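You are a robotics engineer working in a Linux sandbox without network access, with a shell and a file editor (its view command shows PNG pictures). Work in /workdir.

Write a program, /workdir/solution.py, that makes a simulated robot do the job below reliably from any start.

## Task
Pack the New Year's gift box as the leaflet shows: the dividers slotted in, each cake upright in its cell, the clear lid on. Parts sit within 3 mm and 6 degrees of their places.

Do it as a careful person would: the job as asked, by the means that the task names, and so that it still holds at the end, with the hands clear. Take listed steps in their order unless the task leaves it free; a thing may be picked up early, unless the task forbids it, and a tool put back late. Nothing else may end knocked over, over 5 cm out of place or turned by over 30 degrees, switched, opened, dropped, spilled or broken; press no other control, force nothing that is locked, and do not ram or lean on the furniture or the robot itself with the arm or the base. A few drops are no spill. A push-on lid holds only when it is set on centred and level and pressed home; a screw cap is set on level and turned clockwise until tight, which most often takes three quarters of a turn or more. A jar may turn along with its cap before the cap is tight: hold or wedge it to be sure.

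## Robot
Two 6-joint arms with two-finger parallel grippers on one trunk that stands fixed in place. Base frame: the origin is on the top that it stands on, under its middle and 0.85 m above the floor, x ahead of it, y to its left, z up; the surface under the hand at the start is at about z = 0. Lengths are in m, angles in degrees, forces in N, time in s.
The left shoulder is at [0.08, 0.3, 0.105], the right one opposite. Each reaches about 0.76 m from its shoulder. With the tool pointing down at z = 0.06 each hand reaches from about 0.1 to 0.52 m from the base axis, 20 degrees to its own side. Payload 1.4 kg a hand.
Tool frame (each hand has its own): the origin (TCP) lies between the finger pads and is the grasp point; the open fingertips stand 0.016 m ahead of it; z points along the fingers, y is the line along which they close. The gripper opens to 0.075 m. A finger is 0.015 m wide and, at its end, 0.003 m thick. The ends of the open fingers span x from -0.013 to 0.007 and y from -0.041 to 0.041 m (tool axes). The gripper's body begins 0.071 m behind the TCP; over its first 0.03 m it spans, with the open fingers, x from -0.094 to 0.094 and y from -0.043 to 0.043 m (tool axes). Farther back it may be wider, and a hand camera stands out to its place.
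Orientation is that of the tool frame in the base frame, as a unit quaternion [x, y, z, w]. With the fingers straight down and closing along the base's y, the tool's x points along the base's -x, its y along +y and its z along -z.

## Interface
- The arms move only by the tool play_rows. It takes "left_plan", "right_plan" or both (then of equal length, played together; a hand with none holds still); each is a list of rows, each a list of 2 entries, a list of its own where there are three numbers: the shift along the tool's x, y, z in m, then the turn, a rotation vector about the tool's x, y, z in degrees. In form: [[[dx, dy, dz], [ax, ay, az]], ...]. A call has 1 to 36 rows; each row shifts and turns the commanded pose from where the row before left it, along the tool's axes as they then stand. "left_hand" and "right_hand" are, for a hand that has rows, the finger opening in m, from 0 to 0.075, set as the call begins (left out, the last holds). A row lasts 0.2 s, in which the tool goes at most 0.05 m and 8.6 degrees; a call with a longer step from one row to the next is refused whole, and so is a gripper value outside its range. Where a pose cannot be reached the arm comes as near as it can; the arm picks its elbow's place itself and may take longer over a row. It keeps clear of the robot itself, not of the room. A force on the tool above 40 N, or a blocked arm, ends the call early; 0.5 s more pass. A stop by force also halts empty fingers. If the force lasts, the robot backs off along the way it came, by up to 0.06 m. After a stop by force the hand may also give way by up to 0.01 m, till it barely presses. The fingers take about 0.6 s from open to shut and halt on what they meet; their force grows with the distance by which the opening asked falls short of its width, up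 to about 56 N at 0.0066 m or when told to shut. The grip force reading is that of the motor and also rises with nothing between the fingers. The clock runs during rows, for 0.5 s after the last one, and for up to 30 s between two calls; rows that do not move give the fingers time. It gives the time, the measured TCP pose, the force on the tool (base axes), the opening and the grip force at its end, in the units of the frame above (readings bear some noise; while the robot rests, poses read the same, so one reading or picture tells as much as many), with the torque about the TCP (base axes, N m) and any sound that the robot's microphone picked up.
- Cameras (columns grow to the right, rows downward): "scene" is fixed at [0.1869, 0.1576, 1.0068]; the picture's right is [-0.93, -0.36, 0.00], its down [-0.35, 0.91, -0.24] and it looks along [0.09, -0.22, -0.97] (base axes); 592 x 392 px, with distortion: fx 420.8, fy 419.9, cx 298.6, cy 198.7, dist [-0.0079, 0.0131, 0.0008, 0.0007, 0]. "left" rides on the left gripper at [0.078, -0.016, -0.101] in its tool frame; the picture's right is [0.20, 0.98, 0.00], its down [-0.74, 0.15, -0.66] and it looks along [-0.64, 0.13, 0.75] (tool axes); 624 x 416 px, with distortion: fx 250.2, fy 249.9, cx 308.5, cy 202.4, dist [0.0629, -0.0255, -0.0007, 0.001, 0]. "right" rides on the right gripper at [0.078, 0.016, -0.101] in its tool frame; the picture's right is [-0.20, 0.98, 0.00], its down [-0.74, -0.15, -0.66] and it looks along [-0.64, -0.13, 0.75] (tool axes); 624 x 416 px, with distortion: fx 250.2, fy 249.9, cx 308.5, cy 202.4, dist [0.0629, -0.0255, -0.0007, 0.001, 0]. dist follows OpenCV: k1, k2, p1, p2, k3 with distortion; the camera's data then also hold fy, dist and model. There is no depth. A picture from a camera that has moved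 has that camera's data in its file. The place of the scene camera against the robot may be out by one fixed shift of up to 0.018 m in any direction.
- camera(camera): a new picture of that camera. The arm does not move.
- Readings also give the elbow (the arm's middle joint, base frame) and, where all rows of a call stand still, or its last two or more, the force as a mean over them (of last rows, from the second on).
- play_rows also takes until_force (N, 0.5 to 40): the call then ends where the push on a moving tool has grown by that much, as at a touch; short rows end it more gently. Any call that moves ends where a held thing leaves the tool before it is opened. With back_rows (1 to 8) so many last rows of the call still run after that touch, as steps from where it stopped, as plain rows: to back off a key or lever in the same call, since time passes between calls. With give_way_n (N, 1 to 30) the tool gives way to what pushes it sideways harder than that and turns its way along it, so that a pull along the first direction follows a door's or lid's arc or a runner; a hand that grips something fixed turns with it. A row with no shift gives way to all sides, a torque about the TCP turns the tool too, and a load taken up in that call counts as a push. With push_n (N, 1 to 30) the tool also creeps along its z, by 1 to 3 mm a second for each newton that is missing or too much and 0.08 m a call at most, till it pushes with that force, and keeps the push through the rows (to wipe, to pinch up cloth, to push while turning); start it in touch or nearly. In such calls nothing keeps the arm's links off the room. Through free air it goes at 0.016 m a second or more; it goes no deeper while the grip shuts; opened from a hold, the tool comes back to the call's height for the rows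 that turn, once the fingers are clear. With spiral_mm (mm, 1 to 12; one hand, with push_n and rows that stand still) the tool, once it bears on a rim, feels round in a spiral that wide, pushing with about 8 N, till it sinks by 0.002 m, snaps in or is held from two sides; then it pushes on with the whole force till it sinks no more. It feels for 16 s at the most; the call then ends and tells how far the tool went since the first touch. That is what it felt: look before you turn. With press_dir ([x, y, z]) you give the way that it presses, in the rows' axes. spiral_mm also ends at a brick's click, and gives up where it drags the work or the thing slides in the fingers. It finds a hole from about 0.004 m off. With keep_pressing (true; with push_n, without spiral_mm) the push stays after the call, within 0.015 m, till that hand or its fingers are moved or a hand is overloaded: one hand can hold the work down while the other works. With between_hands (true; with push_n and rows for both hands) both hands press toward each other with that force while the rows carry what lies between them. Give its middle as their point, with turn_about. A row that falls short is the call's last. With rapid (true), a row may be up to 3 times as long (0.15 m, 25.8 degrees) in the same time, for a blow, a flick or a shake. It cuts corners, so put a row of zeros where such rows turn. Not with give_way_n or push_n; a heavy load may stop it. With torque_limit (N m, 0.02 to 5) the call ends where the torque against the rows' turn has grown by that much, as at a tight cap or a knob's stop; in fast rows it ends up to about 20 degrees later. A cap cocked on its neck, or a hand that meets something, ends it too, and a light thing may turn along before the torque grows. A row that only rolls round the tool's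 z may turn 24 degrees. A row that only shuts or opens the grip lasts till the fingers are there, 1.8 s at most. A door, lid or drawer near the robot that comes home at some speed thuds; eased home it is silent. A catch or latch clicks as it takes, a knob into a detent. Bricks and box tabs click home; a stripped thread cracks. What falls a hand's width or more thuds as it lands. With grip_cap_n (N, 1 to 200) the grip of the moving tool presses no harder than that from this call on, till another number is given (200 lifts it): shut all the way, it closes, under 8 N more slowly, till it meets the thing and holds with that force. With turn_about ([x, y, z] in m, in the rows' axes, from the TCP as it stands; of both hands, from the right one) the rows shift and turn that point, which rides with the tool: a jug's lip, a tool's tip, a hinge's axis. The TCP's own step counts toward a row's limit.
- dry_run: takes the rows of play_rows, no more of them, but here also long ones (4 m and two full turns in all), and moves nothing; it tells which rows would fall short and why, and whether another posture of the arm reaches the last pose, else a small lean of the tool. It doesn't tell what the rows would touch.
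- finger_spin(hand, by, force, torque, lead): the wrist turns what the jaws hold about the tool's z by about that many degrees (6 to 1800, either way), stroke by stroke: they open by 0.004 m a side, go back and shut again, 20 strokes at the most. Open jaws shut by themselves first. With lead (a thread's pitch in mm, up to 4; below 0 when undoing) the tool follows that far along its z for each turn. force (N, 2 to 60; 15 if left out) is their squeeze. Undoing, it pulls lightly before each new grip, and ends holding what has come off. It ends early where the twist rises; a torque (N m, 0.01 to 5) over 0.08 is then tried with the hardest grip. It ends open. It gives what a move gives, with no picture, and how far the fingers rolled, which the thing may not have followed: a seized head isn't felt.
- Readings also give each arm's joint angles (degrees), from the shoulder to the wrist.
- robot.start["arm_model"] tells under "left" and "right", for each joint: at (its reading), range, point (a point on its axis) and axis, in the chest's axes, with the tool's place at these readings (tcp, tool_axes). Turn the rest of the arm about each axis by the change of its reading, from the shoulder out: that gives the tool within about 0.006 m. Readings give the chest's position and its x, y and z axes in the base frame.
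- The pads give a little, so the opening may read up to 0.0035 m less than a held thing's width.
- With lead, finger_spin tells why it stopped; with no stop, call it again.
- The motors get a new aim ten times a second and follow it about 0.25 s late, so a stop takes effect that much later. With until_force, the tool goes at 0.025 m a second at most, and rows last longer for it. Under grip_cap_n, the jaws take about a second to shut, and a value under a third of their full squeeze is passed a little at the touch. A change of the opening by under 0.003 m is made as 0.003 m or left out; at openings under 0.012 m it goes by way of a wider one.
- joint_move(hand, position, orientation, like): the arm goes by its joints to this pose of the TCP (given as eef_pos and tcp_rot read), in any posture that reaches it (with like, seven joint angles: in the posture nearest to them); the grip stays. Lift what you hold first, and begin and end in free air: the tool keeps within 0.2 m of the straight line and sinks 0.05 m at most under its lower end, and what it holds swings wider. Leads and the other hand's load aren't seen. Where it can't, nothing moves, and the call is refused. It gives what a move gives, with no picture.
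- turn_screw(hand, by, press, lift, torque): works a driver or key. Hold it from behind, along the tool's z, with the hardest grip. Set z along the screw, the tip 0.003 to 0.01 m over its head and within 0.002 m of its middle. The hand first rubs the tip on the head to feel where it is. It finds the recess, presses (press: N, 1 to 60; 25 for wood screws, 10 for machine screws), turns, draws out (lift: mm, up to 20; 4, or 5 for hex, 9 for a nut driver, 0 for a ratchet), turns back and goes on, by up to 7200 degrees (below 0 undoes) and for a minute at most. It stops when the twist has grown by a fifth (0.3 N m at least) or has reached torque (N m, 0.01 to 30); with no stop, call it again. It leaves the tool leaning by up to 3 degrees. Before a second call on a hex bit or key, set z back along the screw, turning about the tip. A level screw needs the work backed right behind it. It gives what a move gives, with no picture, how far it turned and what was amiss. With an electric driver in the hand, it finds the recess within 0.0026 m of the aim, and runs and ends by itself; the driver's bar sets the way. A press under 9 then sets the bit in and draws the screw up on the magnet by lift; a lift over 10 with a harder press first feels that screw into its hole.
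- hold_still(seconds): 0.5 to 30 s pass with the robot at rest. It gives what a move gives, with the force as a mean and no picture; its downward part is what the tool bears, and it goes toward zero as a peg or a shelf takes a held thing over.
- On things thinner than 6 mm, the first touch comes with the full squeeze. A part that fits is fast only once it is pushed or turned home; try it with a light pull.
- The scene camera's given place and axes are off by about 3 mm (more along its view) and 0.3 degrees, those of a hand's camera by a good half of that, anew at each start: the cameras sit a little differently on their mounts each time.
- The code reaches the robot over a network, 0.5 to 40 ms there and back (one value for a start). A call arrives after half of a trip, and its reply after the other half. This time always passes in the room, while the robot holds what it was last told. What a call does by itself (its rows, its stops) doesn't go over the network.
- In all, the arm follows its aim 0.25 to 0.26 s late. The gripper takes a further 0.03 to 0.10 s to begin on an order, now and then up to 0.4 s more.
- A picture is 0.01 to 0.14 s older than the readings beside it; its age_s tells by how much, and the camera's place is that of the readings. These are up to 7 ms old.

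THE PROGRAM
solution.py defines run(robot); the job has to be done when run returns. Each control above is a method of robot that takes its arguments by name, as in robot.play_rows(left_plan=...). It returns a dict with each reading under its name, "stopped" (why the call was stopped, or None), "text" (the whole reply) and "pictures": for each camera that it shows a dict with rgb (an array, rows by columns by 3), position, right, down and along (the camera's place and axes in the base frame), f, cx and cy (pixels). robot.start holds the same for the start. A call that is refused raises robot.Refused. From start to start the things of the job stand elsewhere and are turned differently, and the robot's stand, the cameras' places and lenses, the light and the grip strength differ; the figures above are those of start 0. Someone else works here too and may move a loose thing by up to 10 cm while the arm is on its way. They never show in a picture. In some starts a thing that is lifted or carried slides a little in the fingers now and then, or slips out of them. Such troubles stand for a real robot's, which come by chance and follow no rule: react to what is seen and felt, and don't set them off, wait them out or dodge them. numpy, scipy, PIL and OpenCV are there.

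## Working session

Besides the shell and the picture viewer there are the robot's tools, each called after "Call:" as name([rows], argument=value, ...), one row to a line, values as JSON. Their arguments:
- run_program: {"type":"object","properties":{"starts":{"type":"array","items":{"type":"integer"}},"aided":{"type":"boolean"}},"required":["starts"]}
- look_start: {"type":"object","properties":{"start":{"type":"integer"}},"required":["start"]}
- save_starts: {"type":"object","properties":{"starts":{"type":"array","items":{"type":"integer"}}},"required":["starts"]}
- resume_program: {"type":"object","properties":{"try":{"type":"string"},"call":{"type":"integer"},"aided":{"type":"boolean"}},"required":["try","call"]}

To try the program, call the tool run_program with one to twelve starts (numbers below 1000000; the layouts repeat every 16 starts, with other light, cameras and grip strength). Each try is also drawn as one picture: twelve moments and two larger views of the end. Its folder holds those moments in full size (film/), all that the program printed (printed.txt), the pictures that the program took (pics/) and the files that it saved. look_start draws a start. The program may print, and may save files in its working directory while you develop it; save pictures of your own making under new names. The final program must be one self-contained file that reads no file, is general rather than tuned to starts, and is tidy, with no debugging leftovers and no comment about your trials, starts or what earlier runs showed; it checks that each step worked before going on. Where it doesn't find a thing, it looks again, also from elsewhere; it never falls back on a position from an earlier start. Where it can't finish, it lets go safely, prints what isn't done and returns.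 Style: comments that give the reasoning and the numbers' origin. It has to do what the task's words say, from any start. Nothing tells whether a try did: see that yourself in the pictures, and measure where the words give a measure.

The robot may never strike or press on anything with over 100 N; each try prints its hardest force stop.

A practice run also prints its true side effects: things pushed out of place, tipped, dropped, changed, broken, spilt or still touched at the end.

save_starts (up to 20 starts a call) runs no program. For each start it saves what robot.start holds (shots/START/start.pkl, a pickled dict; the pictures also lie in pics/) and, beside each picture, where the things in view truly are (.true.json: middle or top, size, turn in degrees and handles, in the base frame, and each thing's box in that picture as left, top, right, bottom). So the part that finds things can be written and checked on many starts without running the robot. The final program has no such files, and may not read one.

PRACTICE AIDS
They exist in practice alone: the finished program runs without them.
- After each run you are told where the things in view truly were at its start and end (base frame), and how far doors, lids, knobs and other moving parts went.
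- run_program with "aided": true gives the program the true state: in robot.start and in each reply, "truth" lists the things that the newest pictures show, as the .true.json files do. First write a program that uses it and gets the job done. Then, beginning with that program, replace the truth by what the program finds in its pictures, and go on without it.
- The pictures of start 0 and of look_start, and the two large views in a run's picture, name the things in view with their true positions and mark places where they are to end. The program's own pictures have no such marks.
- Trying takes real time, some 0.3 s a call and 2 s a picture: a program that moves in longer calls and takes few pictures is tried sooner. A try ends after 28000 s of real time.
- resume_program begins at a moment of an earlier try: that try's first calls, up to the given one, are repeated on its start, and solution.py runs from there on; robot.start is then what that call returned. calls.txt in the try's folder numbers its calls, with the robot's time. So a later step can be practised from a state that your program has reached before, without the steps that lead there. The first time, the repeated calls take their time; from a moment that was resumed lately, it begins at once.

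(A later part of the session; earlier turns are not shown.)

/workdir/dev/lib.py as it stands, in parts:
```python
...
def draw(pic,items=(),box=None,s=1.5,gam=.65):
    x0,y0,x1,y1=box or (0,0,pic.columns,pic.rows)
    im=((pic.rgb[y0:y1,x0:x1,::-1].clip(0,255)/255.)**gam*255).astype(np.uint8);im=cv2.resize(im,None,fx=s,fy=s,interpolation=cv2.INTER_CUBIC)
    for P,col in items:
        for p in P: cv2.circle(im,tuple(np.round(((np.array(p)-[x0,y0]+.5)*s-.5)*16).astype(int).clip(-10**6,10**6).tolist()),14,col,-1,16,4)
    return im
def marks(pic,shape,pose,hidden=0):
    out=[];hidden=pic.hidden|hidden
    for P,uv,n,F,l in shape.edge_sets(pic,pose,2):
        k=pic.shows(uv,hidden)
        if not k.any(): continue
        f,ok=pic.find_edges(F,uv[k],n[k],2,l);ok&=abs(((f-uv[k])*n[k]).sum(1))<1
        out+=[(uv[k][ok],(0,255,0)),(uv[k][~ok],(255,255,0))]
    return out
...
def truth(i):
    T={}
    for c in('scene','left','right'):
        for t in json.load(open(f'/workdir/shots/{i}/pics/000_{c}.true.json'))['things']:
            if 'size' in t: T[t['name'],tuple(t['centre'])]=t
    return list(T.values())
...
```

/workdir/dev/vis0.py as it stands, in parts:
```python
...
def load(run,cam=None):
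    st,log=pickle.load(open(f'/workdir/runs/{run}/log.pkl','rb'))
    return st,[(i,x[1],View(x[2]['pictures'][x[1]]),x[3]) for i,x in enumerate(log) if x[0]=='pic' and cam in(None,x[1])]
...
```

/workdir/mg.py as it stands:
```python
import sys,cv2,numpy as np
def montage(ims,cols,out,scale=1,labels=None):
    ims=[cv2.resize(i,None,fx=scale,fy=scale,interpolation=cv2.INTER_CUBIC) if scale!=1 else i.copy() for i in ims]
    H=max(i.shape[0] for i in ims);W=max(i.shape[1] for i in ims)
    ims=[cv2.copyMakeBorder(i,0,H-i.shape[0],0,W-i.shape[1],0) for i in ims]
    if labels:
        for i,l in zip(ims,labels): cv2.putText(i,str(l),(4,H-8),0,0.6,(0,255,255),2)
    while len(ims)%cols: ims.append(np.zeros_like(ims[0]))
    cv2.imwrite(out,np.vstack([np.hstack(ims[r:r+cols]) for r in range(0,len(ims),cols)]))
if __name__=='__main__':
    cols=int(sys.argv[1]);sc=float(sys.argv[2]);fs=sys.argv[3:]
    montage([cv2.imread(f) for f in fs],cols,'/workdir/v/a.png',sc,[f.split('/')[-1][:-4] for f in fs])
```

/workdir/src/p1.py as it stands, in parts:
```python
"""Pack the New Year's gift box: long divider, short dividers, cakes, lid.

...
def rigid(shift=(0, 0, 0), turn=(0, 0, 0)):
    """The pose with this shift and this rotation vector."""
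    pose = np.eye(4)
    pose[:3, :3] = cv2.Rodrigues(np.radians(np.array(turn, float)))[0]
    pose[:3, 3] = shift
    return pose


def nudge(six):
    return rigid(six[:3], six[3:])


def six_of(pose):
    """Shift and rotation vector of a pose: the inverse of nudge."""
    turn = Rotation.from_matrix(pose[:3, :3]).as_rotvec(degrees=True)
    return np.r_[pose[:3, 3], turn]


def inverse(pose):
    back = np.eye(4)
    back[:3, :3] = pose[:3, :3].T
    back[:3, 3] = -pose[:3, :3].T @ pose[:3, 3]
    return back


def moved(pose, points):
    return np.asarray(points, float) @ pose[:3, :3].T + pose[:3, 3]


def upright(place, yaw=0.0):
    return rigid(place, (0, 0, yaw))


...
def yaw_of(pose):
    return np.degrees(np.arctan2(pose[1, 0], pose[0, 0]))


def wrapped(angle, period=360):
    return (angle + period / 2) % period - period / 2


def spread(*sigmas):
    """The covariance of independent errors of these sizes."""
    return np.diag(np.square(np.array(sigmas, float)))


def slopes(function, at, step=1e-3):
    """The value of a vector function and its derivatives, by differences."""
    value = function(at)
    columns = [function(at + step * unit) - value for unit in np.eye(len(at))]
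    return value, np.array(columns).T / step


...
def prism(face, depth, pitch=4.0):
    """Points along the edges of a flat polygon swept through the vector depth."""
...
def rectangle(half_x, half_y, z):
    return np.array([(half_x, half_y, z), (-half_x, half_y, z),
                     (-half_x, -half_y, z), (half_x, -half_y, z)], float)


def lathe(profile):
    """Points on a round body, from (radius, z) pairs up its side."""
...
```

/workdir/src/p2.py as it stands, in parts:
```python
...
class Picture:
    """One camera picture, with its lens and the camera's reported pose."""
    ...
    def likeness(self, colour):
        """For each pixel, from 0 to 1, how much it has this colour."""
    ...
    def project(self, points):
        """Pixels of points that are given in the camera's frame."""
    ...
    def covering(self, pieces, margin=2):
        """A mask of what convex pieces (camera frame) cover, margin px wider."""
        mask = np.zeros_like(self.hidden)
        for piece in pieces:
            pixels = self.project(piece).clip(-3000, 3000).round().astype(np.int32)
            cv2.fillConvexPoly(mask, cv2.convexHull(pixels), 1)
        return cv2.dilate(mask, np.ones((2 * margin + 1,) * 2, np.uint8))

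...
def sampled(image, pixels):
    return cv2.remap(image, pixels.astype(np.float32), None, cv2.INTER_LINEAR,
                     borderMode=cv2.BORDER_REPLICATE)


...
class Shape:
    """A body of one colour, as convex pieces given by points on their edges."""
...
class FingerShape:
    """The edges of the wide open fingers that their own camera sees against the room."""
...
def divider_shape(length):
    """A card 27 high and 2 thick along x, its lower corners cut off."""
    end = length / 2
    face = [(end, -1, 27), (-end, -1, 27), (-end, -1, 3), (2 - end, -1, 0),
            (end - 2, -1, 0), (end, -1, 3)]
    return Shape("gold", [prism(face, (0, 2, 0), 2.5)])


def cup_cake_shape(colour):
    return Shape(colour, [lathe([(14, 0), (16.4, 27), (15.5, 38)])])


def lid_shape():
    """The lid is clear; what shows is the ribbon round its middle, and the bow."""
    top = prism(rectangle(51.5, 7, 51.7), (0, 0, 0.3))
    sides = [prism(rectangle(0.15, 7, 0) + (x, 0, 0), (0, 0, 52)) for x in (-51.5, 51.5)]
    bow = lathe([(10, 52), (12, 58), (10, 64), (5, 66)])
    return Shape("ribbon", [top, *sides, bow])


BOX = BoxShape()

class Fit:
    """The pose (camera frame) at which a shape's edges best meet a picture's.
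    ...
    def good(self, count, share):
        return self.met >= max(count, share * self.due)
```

```bash
cd /workdir/src && cat > p3.py <<'E'
# ---------------------------------------------------------------- the arms

JOINTS = [0, 1, 3, 4, 5, 6]  # the third of the seven readings is a fixed dummy
WIDE = 75  # the full opening

# How far a joint's command must lead it before friction lets it move, and half
# the play of its gear (weight keeps shoulder and elbow on one flank); both
# measured by stepping the joints to and fro.
FRICTION = np.array([0.45, 0.9, 0.95, 0.75, 0.65, 0.6])
PLAY = np.array([0.17, 0, 0, 0.17, 0.17, 0.17])
# Steps smaller than this move the tool by under 0.3 mm, and friction would
# spoil more than they mend.
LEAST_STEP = np.array([0.04, 0.05, 0.05, 0.1, 0.12, 0.2])

# Likely sizes of the terms of a joint's error, in the order of Arm.true_pose:
# what wanders from move to move, play, zero, four waves of the gear, and the
# bending that comes with the angle of each joint (per 100 degrees).
JOINT_DOUBTS = [0.1, 0.06, 2.5] + [0.35] * 4 + [0.4] * 6
# The same for the hand on the wrist, and for the scene camera's place, which
# sets the frame that things are found in.
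HAND_DOUBTS = [1.5, 1.5, 1.5, 0.15, 0.15, 0.15]
FRAME_DOUBTS = [10, 10, 2, 0.05, 0.05, 0.5]
TERMS = 6 * len(JOINT_DOUBTS)


class Halted(Exception):
    """The robot ended a move early: a knock, or the load left the fingers."""


class Arm:
    """One arm, moved to true poses through a Kalman filter over its errors."""

    def __init__(self, robot, side):
        self.robot, self.side = robot, side
        start = robot.start
        model = start["arm_model"][side]
        chest = np.array(start["chest position"])
        axes = np.array(model["axis"])[JOINTS]
        self.axes = axes / np.linalg.norm(axes, axis=1, keepdims=True)
        self.pivots = 1000 * (np.array(model["point"])[JOINTS] + chest)
        self.home = np.array(model["at"])[JOINTS]
        self.limits = np.array(model["range"])[JOINTS].T
        turn = Rotation.from_matrix(np.array(model["tool_axes"]).T).as_rotvec(degrees=True)
        self.home_pose = rigid(1000 * (model["tcp"] + chest), turn)

        self.errors = np.zeros(TERMS + 12)
        self.errors[1:TERMS:len(JOINT_DOUBTS)] = -PLAY
        self.covariance = spread(*JOINT_DOUBTS * 6, *HAND_DOUBTS, *FRAME_DOUBTS)
        self.angles = self.home
        self.flanks = np.zeros(6)  # where each gear stands in its play, -1 to 1
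        self.leads = np.array([-FRICTION, FRICTION])  # going down, going up
        self.command = self.home
        self.in_step = True  # whether self.command is what the robot holds
        self.opening = 1000 * start[side + "_opening"]

        # The camera sits some 2 mm off its stated place; the fingers in its
        # picture show by how much.
        picture = Picture(start["pictures"][side])
        self.mount = inverse(self.home_pose) @ picture.pose
        self.mount_covariance = spread(2, 2, 2, 0.17, 0.17, 0.17)
        self.place_camera(picture)

    def place_camera(self, picture):
        fit = Fit(picture, FingerShape(self.mount), np.eye(4), self.mount_covariance)
        if fit.good(30, 0.6):
            self.mount = self.mount @ inverse(fit.pose)
            self.mount_covariance = fit.covariance

    # -- kinematics

    def chain(self, angles):
        """The tool's pose at these joint angles, and its motion per degree of each."""
        pose, axes, pivots = np.eye(4), [], []
        for axis, pivot, turn in zip(self.axes, self.pivots, angles - self.home):
            axes.append(pose[:3, :3] @ axis)
            pivots.append(moved(pose, pivot))
            step = rigid(turn=axis * turn)
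            step[:3, 3] = pivot - step[:3, :3] @ pivot
            pose = pose @ step
        pose = pose @ self.home_pose
        shifts = np.radians(np.cross(axes, pose[:3, 3] - np.array(pivots)))
        return pose, np.hstack([shifts, axes]).T

    def true_pose(self, angles, errors=None):
        """Where the tool truly is when the joints read angles; as chain."""
        errors = self.errors if errors is None else errors
        phase = np.radians(angles)
        terms = np.c_[np.ones(6), self.flanks, np.ones(6), np.sin(phase), np.cos(phase),
                      np.sin(2 * phase), np.cos(2 * phase),
                      np.tile((angles - self.home) / 100, (6, 1))]
        pose, motion = self.chain(angles + (terms * errors[:TERMS].reshape(6, -1)).sum(1))
        return nudge(errors[-6:]) @ pose @ nudge(errors[-12:-6]), motion

    @property
    def pose(self):
        return self.true_pose(self.angles)[0]

    @property
    def camera(self):
        return self.pose @ self.mount

    def solve(self, goal, angles=None, margin=2.0, model=None):
        """The readings at which the tool is at goal, and how far it falls short.

        The joints stay margin inside their ranges, which leaves room for the
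        command's lead.  At a joint's end it is mostly the tilt that gives.
        """
        angles = self.angles if angles is None else angles
        low, high = self.limits[0] + margin, self.limits[1] - margin
        for _ in range(25):
            pose, motion = (model or self.true_pose)(angles)
            miss = np.r_[goal[:3, 3] - pose[:3, 3], six_of(goal @ inverse(pose))[3:]]
            step = np.linalg.solve(motion.T @ motion + 1e-3 * np.eye(6), motion.T @ miss)
            stuck = (angles >= high) & (step > 0) | (angles <= low) & (step < 0)
            if stuck.any():
                step = np.linalg.lstsq(motion * ~stuck, miss, rcond=1e-3)[0]
            angles = np.clip(angles + step / max(1, abs(step).max() / 20), low, high)
            if abs(step).max() < 0.003:
                break
        return angles, np.linalg.norm(miss)

    def reaches(self, goal, margin=5.0):
        return self.solve(goal, self.home, margin)[1] < 0.5

    def bearing(self, place):
        """The direction from the arm's foot to a place."""
        x, y = place[:2] - self.pivots[0, :2]
        return np.degrees(np.arctan2(y, x))

    # -- learning its errors

    def sight(self, picture, shape, pose, hidden):
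        """Correct the errors by a picture of a shape that stands at a known pose."""
        def expected(errors):
            return inverse(self.true_pose(self.angles, errors)[0] @ self.mount) @ pose

        guess = expected(self.errors)
        _, slope = slopes(lambda errors: six_of(inverse(guess) @ expected(errors)), self.errors)
        before = slope @ self.covariance @ slope.T
        fit = Fit(picture, shape, guess, before, hidden)
        # 40 is far beyond the 22 that six honest errors pass once in 1000 times.
        if not fit.good(35, 0.55) or fit.change @ np.linalg.solve(before, fit.change) > 40:
            return False
        gain = self.covariance @ slope.T @ np.linalg.inv(before)
        for _ in range(3):
            self.errors = self.errors + gain @ six_of(inverse(expected(self.errors)) @ fit.pose)
        self.covariance = self.covariance - gain @ (before - fit.covariance) @ gain.T
        return True

    def wander(self, travel):
        """Forget the wandering part of the errors as the joints travel."""
        places = np.arange(0, TERMS, len(JOINT_DOUBTS))
        kept = np.ones(len(self.errors))
        kept[places] = np.exp(-(abs(travel) + 0.5) / 4)
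        self.errors = self.errors * kept
        self.covariance = self.covariance * np.outer(kept, kept)
        self.covariance[places, places] += JOINT_DOUBTS[0] ** 2 * (1 - kept[places] ** 2)

    # -- moving

    def read(self, reply, turning_points=(), expected=None):
        """Take in a reply's readings, after a move by way of these joint angles."""
        turn = Rotation.from_quat(reply[self.side + "_tcp_rot"]).as_rotvec(degrees=True)
        pose = rigid(1000 * np.array(reply[self.side + "_eef_pos"]), turn)
        # The pose reads finer than the joint angles do.
        coarse = np.array(reply[self.side + "_joint angles"])[JOINTS]
        angles = self.solve(pose, coarse, -5, self.chain)[0]
        self.wander(angles - self.angles)
        for point in [point + angles - expected for point in turning_points] + [angles]:
            self.flanks = np.clip(self.flanks + (point - self.angles) / PLAY.max(), -1, 1)
            self.angles = point
        self.opening = 1000 * reply[self.side + "_opening"]

    def play(self, commands, **options):
        """Play rows through these joint commands; returns the last reply."""
        rows, pose = [], self.chain(self.command)[0]
        for command in commands:
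            goal = self.chain(command)[0]
            whole = six_of(inverse(pose) @ goal)
            # A row may go 50 mm and 8.6 degrees.
            parts = 1 + int(max(np.linalg.norm(whole[:3]) / 48, np.linalg.norm(whole[3:]) / 8.3))
            for left in range(parts, 0, -1):
                row = six_of(inverse(pose) @ goal) / left
                rows.append([(row[:3] / 1000).tolist(), row[3:].tolist()])
                pose = pose @ nudge(row)
        self.command = commands[-1]
        for first in range(0, len(rows), 36):
            reply = self.robot.play_rows(**{self.side + "_plan": rows[first:first + 36]}, **options)
            if reply["stopped"] or "out of reach" in reply["text"]:
                self.read(reply)
                self.command, self.in_step = self.angles, False
                raise Halted(reply["stopped"] or "out of reach")
        return reply

    def go(self, *goals, pace=40, opening=None, touching=False):
        """Move the tool through true poses, at most pace mm a row.

        Each leg is straight in the joints, so each joint turns one way and its
        friction and play can be taken up, in a row of its own, before it starts.
        """
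        commands, stops = [self.command], []
        aim, reading, ways = self.angles, self.angles, np.zeros(6)
        for goal in goals:
            travel = self.solve(goal, aim)[0] - aim
            travel[abs(travel) < LEAST_STEP] = 0
            way = np.sign(travel)
            taken_up = aim + PLAY * (way - self.flanks)
            ready = np.where(way, taken_up + np.where(way > 0, *self.leads[::-1]), commands[-1])
            if abs(ready - commands[-1]).max() > 0.3:
                commands.append(ready)
            leg = six_of(inverse(self.chain(aim)[0]) @ self.chain(aim + travel)[0])
            length = max(np.linalg.norm(leg[:3]), 5.5 * np.linalg.norm(leg[3:]))
            count = 1 + int(1.5 * length / pace)  # the eased leg's top speed is 1.5 its mean
            for share in np.arange(1, count + 1) / count:
                commands.append(ready + travel * share ** 2 * (3 - 2 * share))
            aim = aim + travel
            reading = np.where(way, taken_up + travel, reading)
            ways = np.where(way, travel, ways)
            stops.append(reading)
        options = {} if opening is None else {self.side + "_hand": opening / 1000}
        commands = np.clip(commands[1:] + commands[-1:], *(self.limits + [[0.2], [-0.2]]))
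        self.read(self.play(commands, **options), stops[:-1], reading)
        if not touching:
            # Friction differs from robot to robot and with the posture.
            for row, slid in zip(self.leads, (ways < -0.4, ways > 0.4)):
                row[slid] += 0.25 * (self.command - self.angles - row)[slid].clip(-0.6, 0.6)

    def set_fingers(self, opening, force=200):
        options = {self.side + "_hand": opening / 1000, "grip_cap_n": force}
        self.read(self.play([self.command], **options))

    def get_in_step(self):
        """After a halt the robot's command is unknown: set it anew.  Needs free air."""
        if not self.in_step:
            pose = self.chain(self.angles)[0]
            self.command, self.in_step = self.angles, True
            self.read(self.robot.joint_move(
                hand=self.side, position=(pose[:3, 3] / 1000).tolist(),
                orientation=Rotation.from_matrix(pose[:3, :3]).as_quat().tolist(),
                like=np.insert(self.angles, 2, 0).tolist()))

    # -- the hand

    def picture(self):
        """A picture from the hand's camera, with the hand itself marked as hidden."""
        picture = Picture(self.robot.camera(camera=self.side)["pictures"][self.side])
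        pieces = [moved(inverse(self.mount), piece) for piece in hand_pieces(self.opening)]
        picture.hidden = picture.covering(pieces, 3)
        picture.hidden[345:] = 1  # the gripper's body fills the rows below
        return picture


def hand_pieces(opening):
    """Convex pieces round the fingers and the rail that they ride on (tool frame)."""
    knee = [(7, 0, -11), (7, 7.5, -11), (-28, 0, -11), (-28, 7.5, -11)]
    tip = knee + [(7, 0, 16), (7, 3, 16), (-7, 0, 14), (-7, 3, 14)]
    root = knee + [(7, 0, -70), (7, 26, -54), (7, 26, -70), (-49, 2, -34), (-49, 26, -60)]
    fingers = [(np.array(piece) + (0, opening / 2, 0)) * (1, side, 1)
               for piece in (tip, root) for side in (1, -1)]
    return fingers + [np.array([(x, y, z) for x in (7, -20) for y in (-50, 50) for z in (-62, -100)])]


E
cat > p4.py <<'E'
# ---------------------------------------------------------------- the things

TRAY = 11  # height of the tray's top, which everything stands on
FLOOR = 3  # of the box's floor over that


class Kind:
    """What is known about a kind of part, and how it is handled.

    half, radius: its footprint, a rectangle with rounded corners; height.
    grip: the point between the pads (own frame); width: its thickness there;
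    force: the squeeze; gape: the opening to come at it with.
    """

    def __init__(self, name, shape, half, radius, height, grip, width, force, gape):
        self.name, self.shape = name, shape
        self.half, self.radius, self.height = np.array(half, float), radius, height
        self.grip, self.width, self.force, self.gape = np.array(grip, float), width, force, gape
        self.round = radius > 0
        self.foot = rectangle(*(self.half + 0.7 * radius), 0)


def cake_kind(name, shape):
    # In its cell a cake stands 11 above the dividers; the fingertips, 5 below
    # the pads' middle, stay over those.  It dents at 7 N.
    return Kind(name, shape, (0, 0), 16.5, 38, (0, 0, 33.5), 33, 3.5, 54)


def divider_kind(name, length):
    # Held 22 off its middle, the fingers come down in the middle of a cell and
    # the camera sees the near end.  In the rack the cards are 32 apart.
    return Kind(name, divider_shape(length), (length / 2, 1), 0, 27, (-22, 0, 20), 2, 25, 22)


LONG = divider_kind("long divider", 174)
SHORT = divider_kind("short divider", 86)
GREEN = cake_kind("green tea cake", cup_cake_shape("green"))
PINK = cake_kind("strawberry cake", cup_cake_shape("pink"))
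CANELE = cake_kind("canele", Shape("brown", [lathe([(16.3, 0), (14, 33), (11.5, 38)])]))
LID = Kind("lid", lid_shape(), (51.5, 95.5), 0, 66, (0, 0, 59.5), 24, 15, 50)
GIFT_BOX = Kind("box", BOX, (52.5, 96.5), 0, 41, (0, 0, 0), 0, 0, 0)  # as high as its cakes

# The leaflet's steps: each part and its pose in the box's frame, where x leads
# away from the robot and y to its left.  The cells are 44 apart.
STEPS = (
    [(LONG, upright((0, 0, FLOOR), 90))]
    + [(SHORT, upright((0, y, FLOOR))) for y in (44, 0, -44)]
    + [(kind, upright((22, y, FLOOR)))
       for kind, y in zip((GREEN, CANELE, PINK, CANELE), (66, 22, -22, -66))]
    + [(kind, upright((-22, y, FLOOR)))
       for kind, y in zip((CANELE, PINK, CANELE, GREEN), (66, 22, -22, -66))]
    + [(LID, upright((0, 0, 5.5)))])

# The tray, 330 x 500, in the frame of the box that is bracketed to it.
TRAY_LOW, TRAY_HIGH = np.array([-70, -151]), np.array([260, 349])


class Thing:
    def __init__(self, kind, pose):
        self.kind, self.pose = kind, pose

    @property
    def place(self):
        return self.pose[:3, 3]

    def distance(self, points):
        """How far points lie from the footprint, seen from above."""
        outside = abs(moved(inverse(self.pose), points)[..., :2]) - self.kind.half
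        return np.linalg.norm(outside.clip(0), axis=-1) - self.kind.radius


class TopView:
    """The scene picture as if seen from straight above, 2 mm to the cell."""

    def __init__(self, picture):
        self.picture = picture
        self.grid = np.stack(np.meshgrid(np.arange(60., 680, 2), np.arange(-460., 460, 2), [0],
                                         indexing="ij"), -1)[:, :, 0]

    def candidates(self, kind, half, height, allowed, count):
        """The best poses of a patch of the kind's colour: full inside, bare round it."""
        points = moved(inverse(self.picture.pose), self.grid + (0, 0, TRAY + height))
        view = sampled(self.picture.likeness(kind.shape.colour), self.picture.project(points))
        size = int(np.linalg.norm(half) / 2) + 6
        cells = self.grid[:2 * size + 1, :2 * size + 1] - self.grid[size, size]
        yaws = [0] if kind.round else np.arange(-90, 90, 3)
        scores = []
        for yaw in yaws:
            local = abs(moved(upright((0, 0, 0), -yaw), cells)[..., :2])
            beyond = (np.linalg.norm(local, axis=-1) - half[0] if kind.round
                      else (local - half).max(-1))
            inside, around = beyond < 0, (beyond > 3) & (beyond < 10)
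            scores.append(cv2.filter2D(view, -1, inside / inside.sum() - around / around.sum()))
        best, yaws = np.max(scores, 0) * allowed, np.take(yaws, np.argmax(scores, 0))
        for _ in range(count):
            cell = np.unravel_index(best.argmax(), best.shape)
            if best[cell] < 0.3:
                return
            thing = Thing(kind, upright(self.grid[cell] + (0, 0, TRAY), yaws[cell]))
            yield thing
            best = best * (thing.distance(self.grid) > 14)

    def find(self, kind, half, height, allowed, count):
        """Up to count things of a kind, set exactly by their outlines."""
        things = []
        for thing in self.candidates(kind, np.array(half), height, allowed, count):
            guess = inverse(self.picture.pose) @ thing.pose
            fit = Fit(self.picture, kind.shape, guess, spread(4, 4, 0.01, 0.01, 0.01, 3))
            thing.pose = upright(moved(thing.pose, fit.change[:3]),
                                 0 if kind.round else yaw_of(thing.pose) + fit.change[5])
            things.append(thing)
        return things

    def box(self):
        boxes = self.find(GIFT_BOX, (50, 94), 15, self.grid[..., 0] < 420, 1)
        return boxes[0] if boxes else None

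    def loose_things(self, box):
        """The parts outside the box.  The leaflet behind the tray shows parts too."""
        local = moved(inverse(box.pose), self.grid)[..., :2]
        allowed = np.all((local > TRAY_LOW - 10) & (local < TRAY_HIGH - 8), -1)
        allowed &= box.distance(self.grid) > 5
        things = []
        for kind, half, height, count in (
                (LID, (52, 7), 50, 1), (LONG, (87, 4), 16, 1), (SHORT, (43, 4), 16, 3),
                (GREEN, (16, 16), 25, 2), (PINK, (16, 16), 25, 2), (CANELE, (16, 16), 20, 4)):
            for thing in self.find(kind, half, height, allowed, count):
                things.append(thing)
                allowed = allowed & (thing.distance(self.grid) > 12)
        return things


E
cd ../dev && cat > t.py <<'E'
from lib import *
import time
N={'lid':'gift box lid','box':'gift box'};ims=[]
for i in range(16):
    t=time.time();s=start(i);p=Picture(s['pictures']['scene']);V=TopView(p);b=V.box();L=V.loose_things(b);T=truth(i)
    out=[]
    e0=None
    for th in [b]+L:
        c=[t for t in T if t['name']==N.get(th.kind.name,th.kind.name)]
        if not c: out.append(th.kind.name[:2]+'?');continue
        t_=min(c,key=lambda t:np.linalg.norm(1000*np.array(t['centre'][:2])-th.place[:2]));e=th.place[:2]-1000*np.array(t_['centre'][:2])
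        if e0 is None: e0=e;out.append('box %s'%e.round(0))
        out.append('%s %.0f'%(th.kind.name[:2],np.linalg.norm(e-e0))+('' if th.kind.round else '/%.1f'%wrapped(yaw_of(th.pose)-t_['yaw'],90)))
    print(i,len(L),' '.join(out),'%.1fs'%(time.time()-t))
    if i in(0,5,6,12): ims.append(draw(p,sum([marks(p,th.kind.shape,inverse(p.pose)@th.pose) for th in [b]+L],[]),(150,50,480,340),2.6))
montage(ims,2,'../v/a.png')
E
python3 t.py
```

```text
0 13 box [ 5. -5.] bo 0/-0.1 li 6/-1.4 lo 0/-0.1 sh 1/-0.5 sh 2/0.2 sh 1/-0.5 gr 2 gr 2 st 1 st 0 ca 3 ca 2 ca 2 ca 2 2.1s
1 13 bo? box [5. 7.] li 0/0.3 lo 256/-0.1 sh 355/-0.1 sh 205/0.7 sh 297/0.3 gr 3 gr 5 st 4 st 3 ca 4 ca 4 ca 5 ca 4 2.0s
2 13 bo? box [-0. -9.] li 0/0.0 lo 2/-0.4 sh 2/0.0 sh 2/-0.4 sh 2/-0.7 gr 1 gr 1 st 3 st 3 ca 2 ca 0 ca 1 ca 2 2.0s
3 13 bo? box [ 0. -7.] li 0/2.6 lo 10/0.2 sh 10/0.9 sh 10/0.3 sh 10/0.2 gr 6 gr 9 st 4 st 11 ca 7 ca 6 ca 6 ca 6 2.0s
4 13 bo? box [  3. -10.] li 0/1.0 lo 258/0.3 sh 350/-0.1 sh 202/0.5 sh 168/-1.2 gr 2 gr 4 st 2 st 2 ca 4 ca 5 ca 4 ca 4 2.0s
5 13 bo? box [-6. -9.] li 0/1.4 lo 258/0.3 sh 4/0.1 sh 345/0.8 sh 207/-0.3 gr 1 gr 4 st 2 st 2 ca 4 ca 3 ca 4 ca 4 2.0s
6 13 bo? box [-3. 16.] li 0/3.0 lo 9/0.8 sh 9/1.0 sh 9/1.4 sh 9/1.1 gr 4 gr 7 st 3 st 10 ca 6 ca 5 ca 5 ca 5 2.0s
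7 12 bo? box [-13.   6.] li 0/2.3 lo 254/-0.8 sh 196/-0.9 sh 235/0.4 sh 350/0.4 gr 5 gr 6 st 4 ca 7 ca 6 ca 7 ca 6 2.0s
8 13 bo? box [-12.  -4.] li 0/1.6 lo 4/-0.0 sh 4/-0.7 sh 4/0.0 sh 6/-0.8 gr 2 gr 2 st 4 st 3 ca 3 ca 2 ca 2 ca 3 1.9s
9 13 bo? box [-7. -5.] li 0/2.7 lo 7/0.2 sh 6/0.3 sh 7/0.6 sh 7/0.1 gr 3 gr 6 st 8 st 2 ca 4 ca 4 ca 3 ca 3 1.9s
10 13 bo? box [  7. -11.] li 0/2.5 lo 6/0.0 sh 7/-0.5 sh 7/-0.4 sh 7/-0.0 gr 5 gr 5 st 5 st 6 ca 7 ca 6 ca 6 ca 5 1.9s
11 13 bo? box [-5.  3.] li 0/1.4 lo 260/-0.1 sh 354/0.8 sh 172/-0.8 sh 233/0.0 gr 2 gr 3 st 4 st 3 ca 4 ca 4 ca 4 ca 4 1.8s
12 13 bo? box [-13.  -9.] li 0/1.6 lo 254/-0.5 sh 348/-0.0 sh 6/-0.5 sh 170/-0.8 gr 6 gr 5 st 5 st 5 ca 6 ca 6 ca 7 ca 6 1.9s
13 13 bo? box [ 3. -9.] li 0/2.2 lo 256/-0.4 sh 7/-0.1 sh 172/-0.2 sh 352/1.1 gr 5 gr 7 st 4 st 8 ca 6 ca 6 ca 7 ca 7 1.9s
14 13 bo? box [-1. 10.] li 0/1.1 lo 259/-0.9 sh 2/-0.6 sh 3/-0.5 sh 56/-0.5 gr 1 gr 2 st 2 st 3 ca 4 ca 2 ca 3 ca 1 1.9s
15 13 bo? box [ 7. -1.] li 0/3.0 lo 254/0.8 sh 9/0.5 sh 9/0.4 sh 347/1.7 gr 5 gr 8 st 5 st 10 ca 8 ca 7 ca 6 ca 7 1.9s
```

View /workdir/v/a.png

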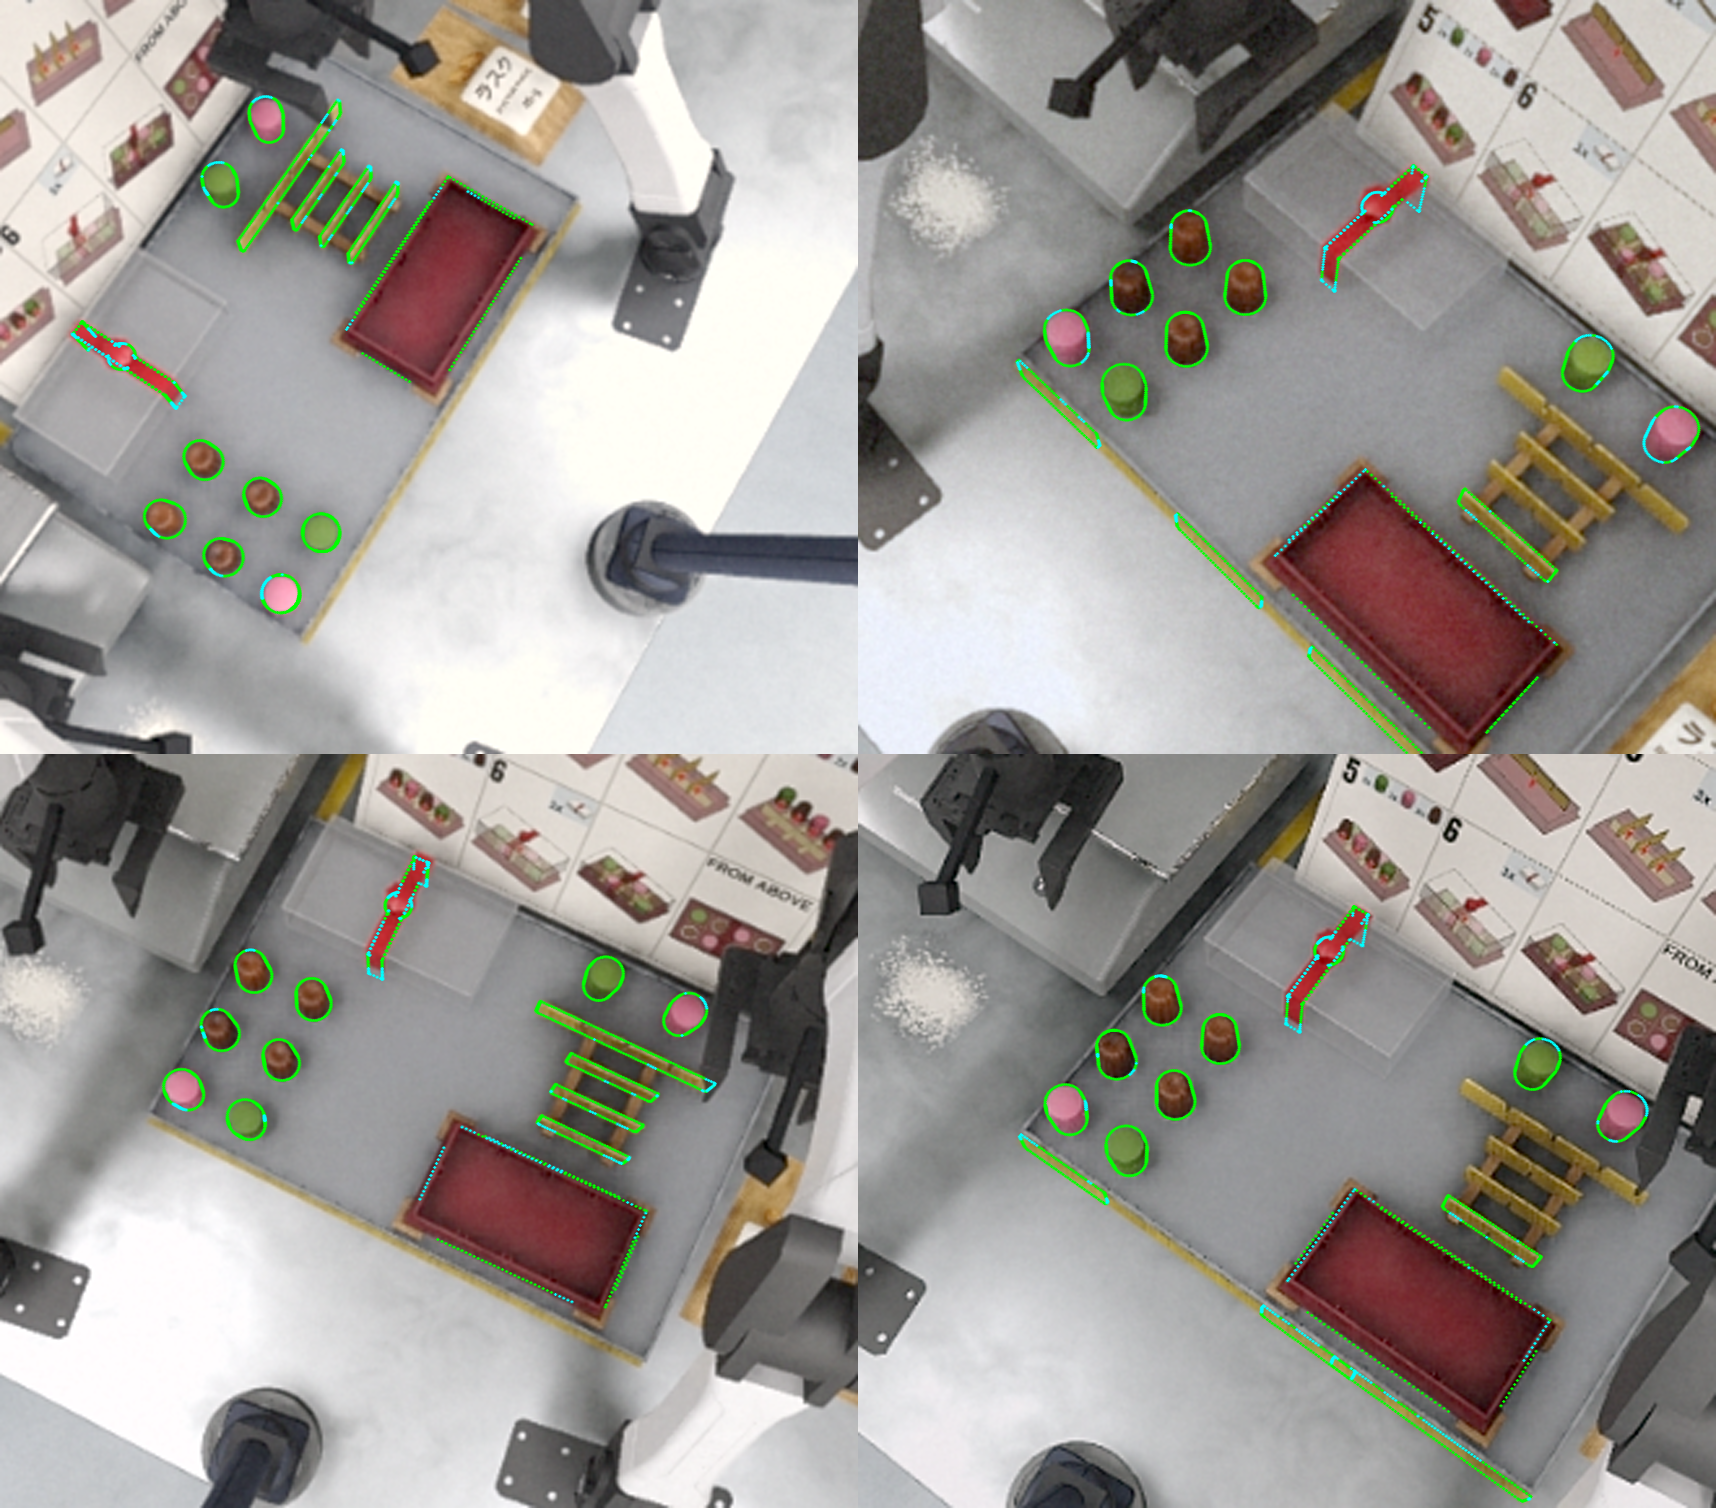

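```bash
cd /workdir/src && python3 - <<'E'
s=open('p4.py').read()
s=s.replace('''        """The parts outside the box.  The leaflet behind the tray shows parts too."""
        local = moved(inverse(box.pose), self.grid)[..., :2]
        allowed = np.all((local > TRAY_LOW - 10) & (local < TRAY_HIGH - 8), -1)''','''        """The parts on the tray; round it, tape and leaflet have the same colours."""
        local = moved(inverse(box.pose), self.grid)[..., :2]
        allowed = np.all((local > TRAY_LOW + 12) & (local < TRAY_HIGH - 8), -1)''').replace("(LID, (52, 7), 50, 1)","(LID, (52, 8), 50, 1)").replace("lid_shape()","LidShape()")
open('p4.py','w').write(s)
s=open('p2.py').read()
a=s.index('def lid_shape');b=s.index('BOX = BoxShape')
s=s[:a]+'''class LidShape(Shape):
    """The lid is clear; what shows is the ribbon round its middle, and the bow."""

    def __init__(self, w=8.5, h=52, e=51.5, bow=((10, 52), (13, 57), (11, 63), (5, 66))):
        top = prism(rectangle(e, w, h - 0.3), (0, 0, 0.3))
        bow = lathe(bow)
        sides = [prism(rectangle(0.15, w, 0) + (x, 0, 0), (0, 0, h)) for x in (-e, e)]
        super().__init__("ribbon", [top, bow, *sides])
        # Down the walls the ribbon shows from outside only.
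        self.views = [Shape("ribbon", [top, bow, *side]) for side in (sides[:1], [], sides[1:])]

    def outline(self, picture, pose):
        return self.views[np.digitize(inverse(pose)[0, 3], (-51.5, 51.5))].outline(picture, pose)


'''+s[b:]
open('p2.py','w').write(s)
E
cd ../dev; python3 t.py | cut -c1-170; cat > t2.py <<'E'
from lib import *
class R: pass
st,log=pickle.load(open('/workdir/runs/004_start8/log.pkl','rb'));r=R();r.start=st
V=TopView(Picture(log[4][2]['pictures']['scene']));box=V.box();L=V.loose_things(box)
A={h:Arm(r,h) for h in('left','right')};ims=[]
for k,x in enumerate(log):
    if x[0]!='pic' or x[1]=='scene': continue
    a=A[x[1]];a.read(x[3]);r.camera=lambda camera:x[2];p=a.picture();ok=a.sight(p,BOX,box.pose,0)
    it=marks(p,BOX,inverse(a.camera)@box.pose);o=[]
    if k in(36,40,44,48,51,52,55,56,76):
      for t in L:
        f=Fit(p,t.kind.shape,inverse(a.camera)@t.pose,spread(6,6,3,.5,.5,2))
        if f.due>15: o.append('%s %d/%d %s'%(t.kind.name[:2],f.met,f.due,f.change[:3].round(0)));it+=marks(p,t.kind.shape,f.pose)
      print(k,x[1],ok,' '.join(o));ims.append(draw(p,it,(0,0,624,320),1.35))
    else: print(k,ok,end=' ')
montage(ims[:8],2,'../v/a.png')
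E
python3 t2.py
```

```text
0 13 box [ 5. -5.] bo 0/-0.1 li 3/-0.0 lo 0/-0.1 sh 1/-0.5 sh 2/0.2 sh 1/-0.5 gr 2 gr 2 st 1 st 0 ca 3 ca 2 ca 2 ca 2 1.9s
1 13 bo? box [10.  8.] li 0/0.0 lo 0/0.0 sh 1/0.5 sh 1/-0.2 sh 1/-0.1 gr 2 gr 2 st 1 st 2 ca 0 ca 1 ca 1 ca 1 1.9s
2 13 bo? box [  0. -10.] li 0/-0.4 lo 1/-0.4 sh 1/0.0 sh 1/-0.4 sh 0/-0.7 gr 2 gr 2 st 4 st 3 ca 2 ca 1 ca 2 ca 3 1.9s
3 13 bo? box [ 8. -8.] li 0/0.2 lo 3/0.2 sh 4/0.9 sh 4/0.3 sh 4/0.2 gr 3 gr 2 st 3 st 5 ca 1 ca 1 ca 1 ca 1 1.9s
4 13 bo? box [  5. -11.] li 0/0.3 lo 3/0.1 sh 3/0.3 sh 3/0.0 sh 3/-0.0 gr 1 gr 3 st 1 st 2 ca 3 ca 4 ca 3 ca 3 1.8s
5 13 bo? box [-7. -9.] li 0/0.4 lo 4/0.2 sh 4/0.1 sh 5/0.3 sh 4/0.2 gr 1 gr 4 st 2 st 2 ca 4 ca 3 ca 4 ca 4 1.9s
6 13 bo? box [ 4. 16.] li 0/0.8 lo 3/0.8 sh 4/1.0 sh 3/1.4 sh 4/1.1 gr 2 gr 1 st 3 st 4 ca 1 ca 1 ca 1 ca 2 1.8s
7 12 bo? box [-10.   6.] li 0/0.9 lo 27/0.6 sh 6/1.2 sh 40/0.1 sh 6/0.7 gr 3 gr 4 st 3 ca 5 ca 4 ca 5 ca 4 1.9s
8 13 bo? box [-11.  -4.] li 0/0.1 lo 3/-0.0 sh 3/-0.7 sh 3/0.0 sh 4/-0.8 gr 0 gr 1 st 3 st 2 ca 2 ca 1 ca 1 ca 2 1.9s
9 13 bo? box [-4. -4.] li 0/0.4 lo 4/0.2 sh 4/0.3 sh 4/0.6 sh 4/0.1 gr 1 gr 3 st 5 st 1 ca 1 ca 1 ca 1 ca 1 1.8s
10 13 bo? box [ 14. -10.] li 0/-0.0 lo 2/0.0 sh 3/-0.5 sh 3/-0.4 sh 3/-0.0 gr 2 gr 2 st 3 st 2 ca 1 ca 2 ca 3 ca 2 1.9s
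11 13 bo? box [-1.  2.] li 0/-0.2 lo 2/0.1 sh 1/0.0 sh 2/0.2 sh 2/0.5 gr 2 gr 1 st 2 st 3 ca 2 ca 2 ca 1 ca 1 1.9s
12 13 bo? box [-11.  -9.] li 0/-0.3 lo 4/-0.6 sh 4/-0.5 sh 5/-0.6 sh 5/-0.5 gr 4 gr 4 st 3 st 4 ca 5 ca 5 ca 5 ca 5 1.9s
13 13 bo? box [ 9. -9.] li 0/-0.3 lo 2/-0.3 sh 2/-0.1 sh 2/-0.3 sh 3/-0.2 gr 2 gr 2 st 3 st 3 ca 2 ca 2 ca 2 ca 2 1.9s
14 13 bo? box [-1. 10.] li 0/-0.4 lo 2/-0.5 sh 2/-0.6 sh 3/-0.5 sh 2/-0.7 gr 1 gr 2 st 2 st 3 ca 4 ca 2 ca 3 ca 1 1.8s
15 13 bo? box [12. -1.] li 0/0.9 lo 4/0.8 sh 4/0.5 sh 4/0.4 sh 4/0.8 gr 1 gr 3 st 1 st 5 ca 3 ca 2 ca 2 ca 2 1.8s
2 True 3 False 7 True 10 True 13 True 16 True 19 True 22 True 25 True 28 True 31 True 32 False 35 True 36 left True li 35/49 [-3.  2. -2.] gr 74/100 [ 6.  3. -4.] st 14/38 [ 6. -0. -2.] ca 82/91 [ 6. -1. -2.] ca 54/60 [ 6. -2. -1.] ca 71/83 [ 8.  3. -2.] ca 82/82 [ 7. -2. -4.]
39 True 40 left False li 50/121 [-6. 11.  6.] gr 38/62 [ 7.  3. -2.] st 52/85 [ 9. -0. -6.] ca 77/84 [ 6.  0. -3.] ca 68/91 [ 8. -1. -3.] ca 65/87 [ 9.  4. -5.] ca 45/53 [ 6. -0. -1.]
43 True 44 left True li 59/114 [0. 2. 6.] gr 29/38 [-4. -1. -1.] ca 52/69 [ 4.  1. -2.]
47 True 48 left False li 84/145 [ 0. -2.  9.] gr 55/92 [-5. -1.  0.] ca 28/37 [5. 2. 2.]
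51 right True gr 39/59 [-6. -5. -1.] st 50/84 [-2. -1. -9.]
52 left False li 84/137 [-0. -2.  3.] gr 61/92 [-4. -1.  0.] ca 77/85 [6. 1. 2.] ca 44/57 [4. 1. 1.]
55 right False gr 14/47 [ 4.  1. -2.] st 8/16 [ 4.  1. -1.] st 65/96 [-3. -1. -9.]
56 left False li 76/133 [1. 0. 9.] gr 39/67 [ 2. -6. -1.] st 55/108 [-0.  1.  1.]
59 True 60 False 63 True 64 True 67 True 68 True 71 True 72 True 75 True 76 left True gr 61/90 [ 5. -1. -3.] gr 26/94 [-5. -3. -0.] st 52/88 [ 6. -4. -3.]
79 True 80 True 83 True 84 True 
```

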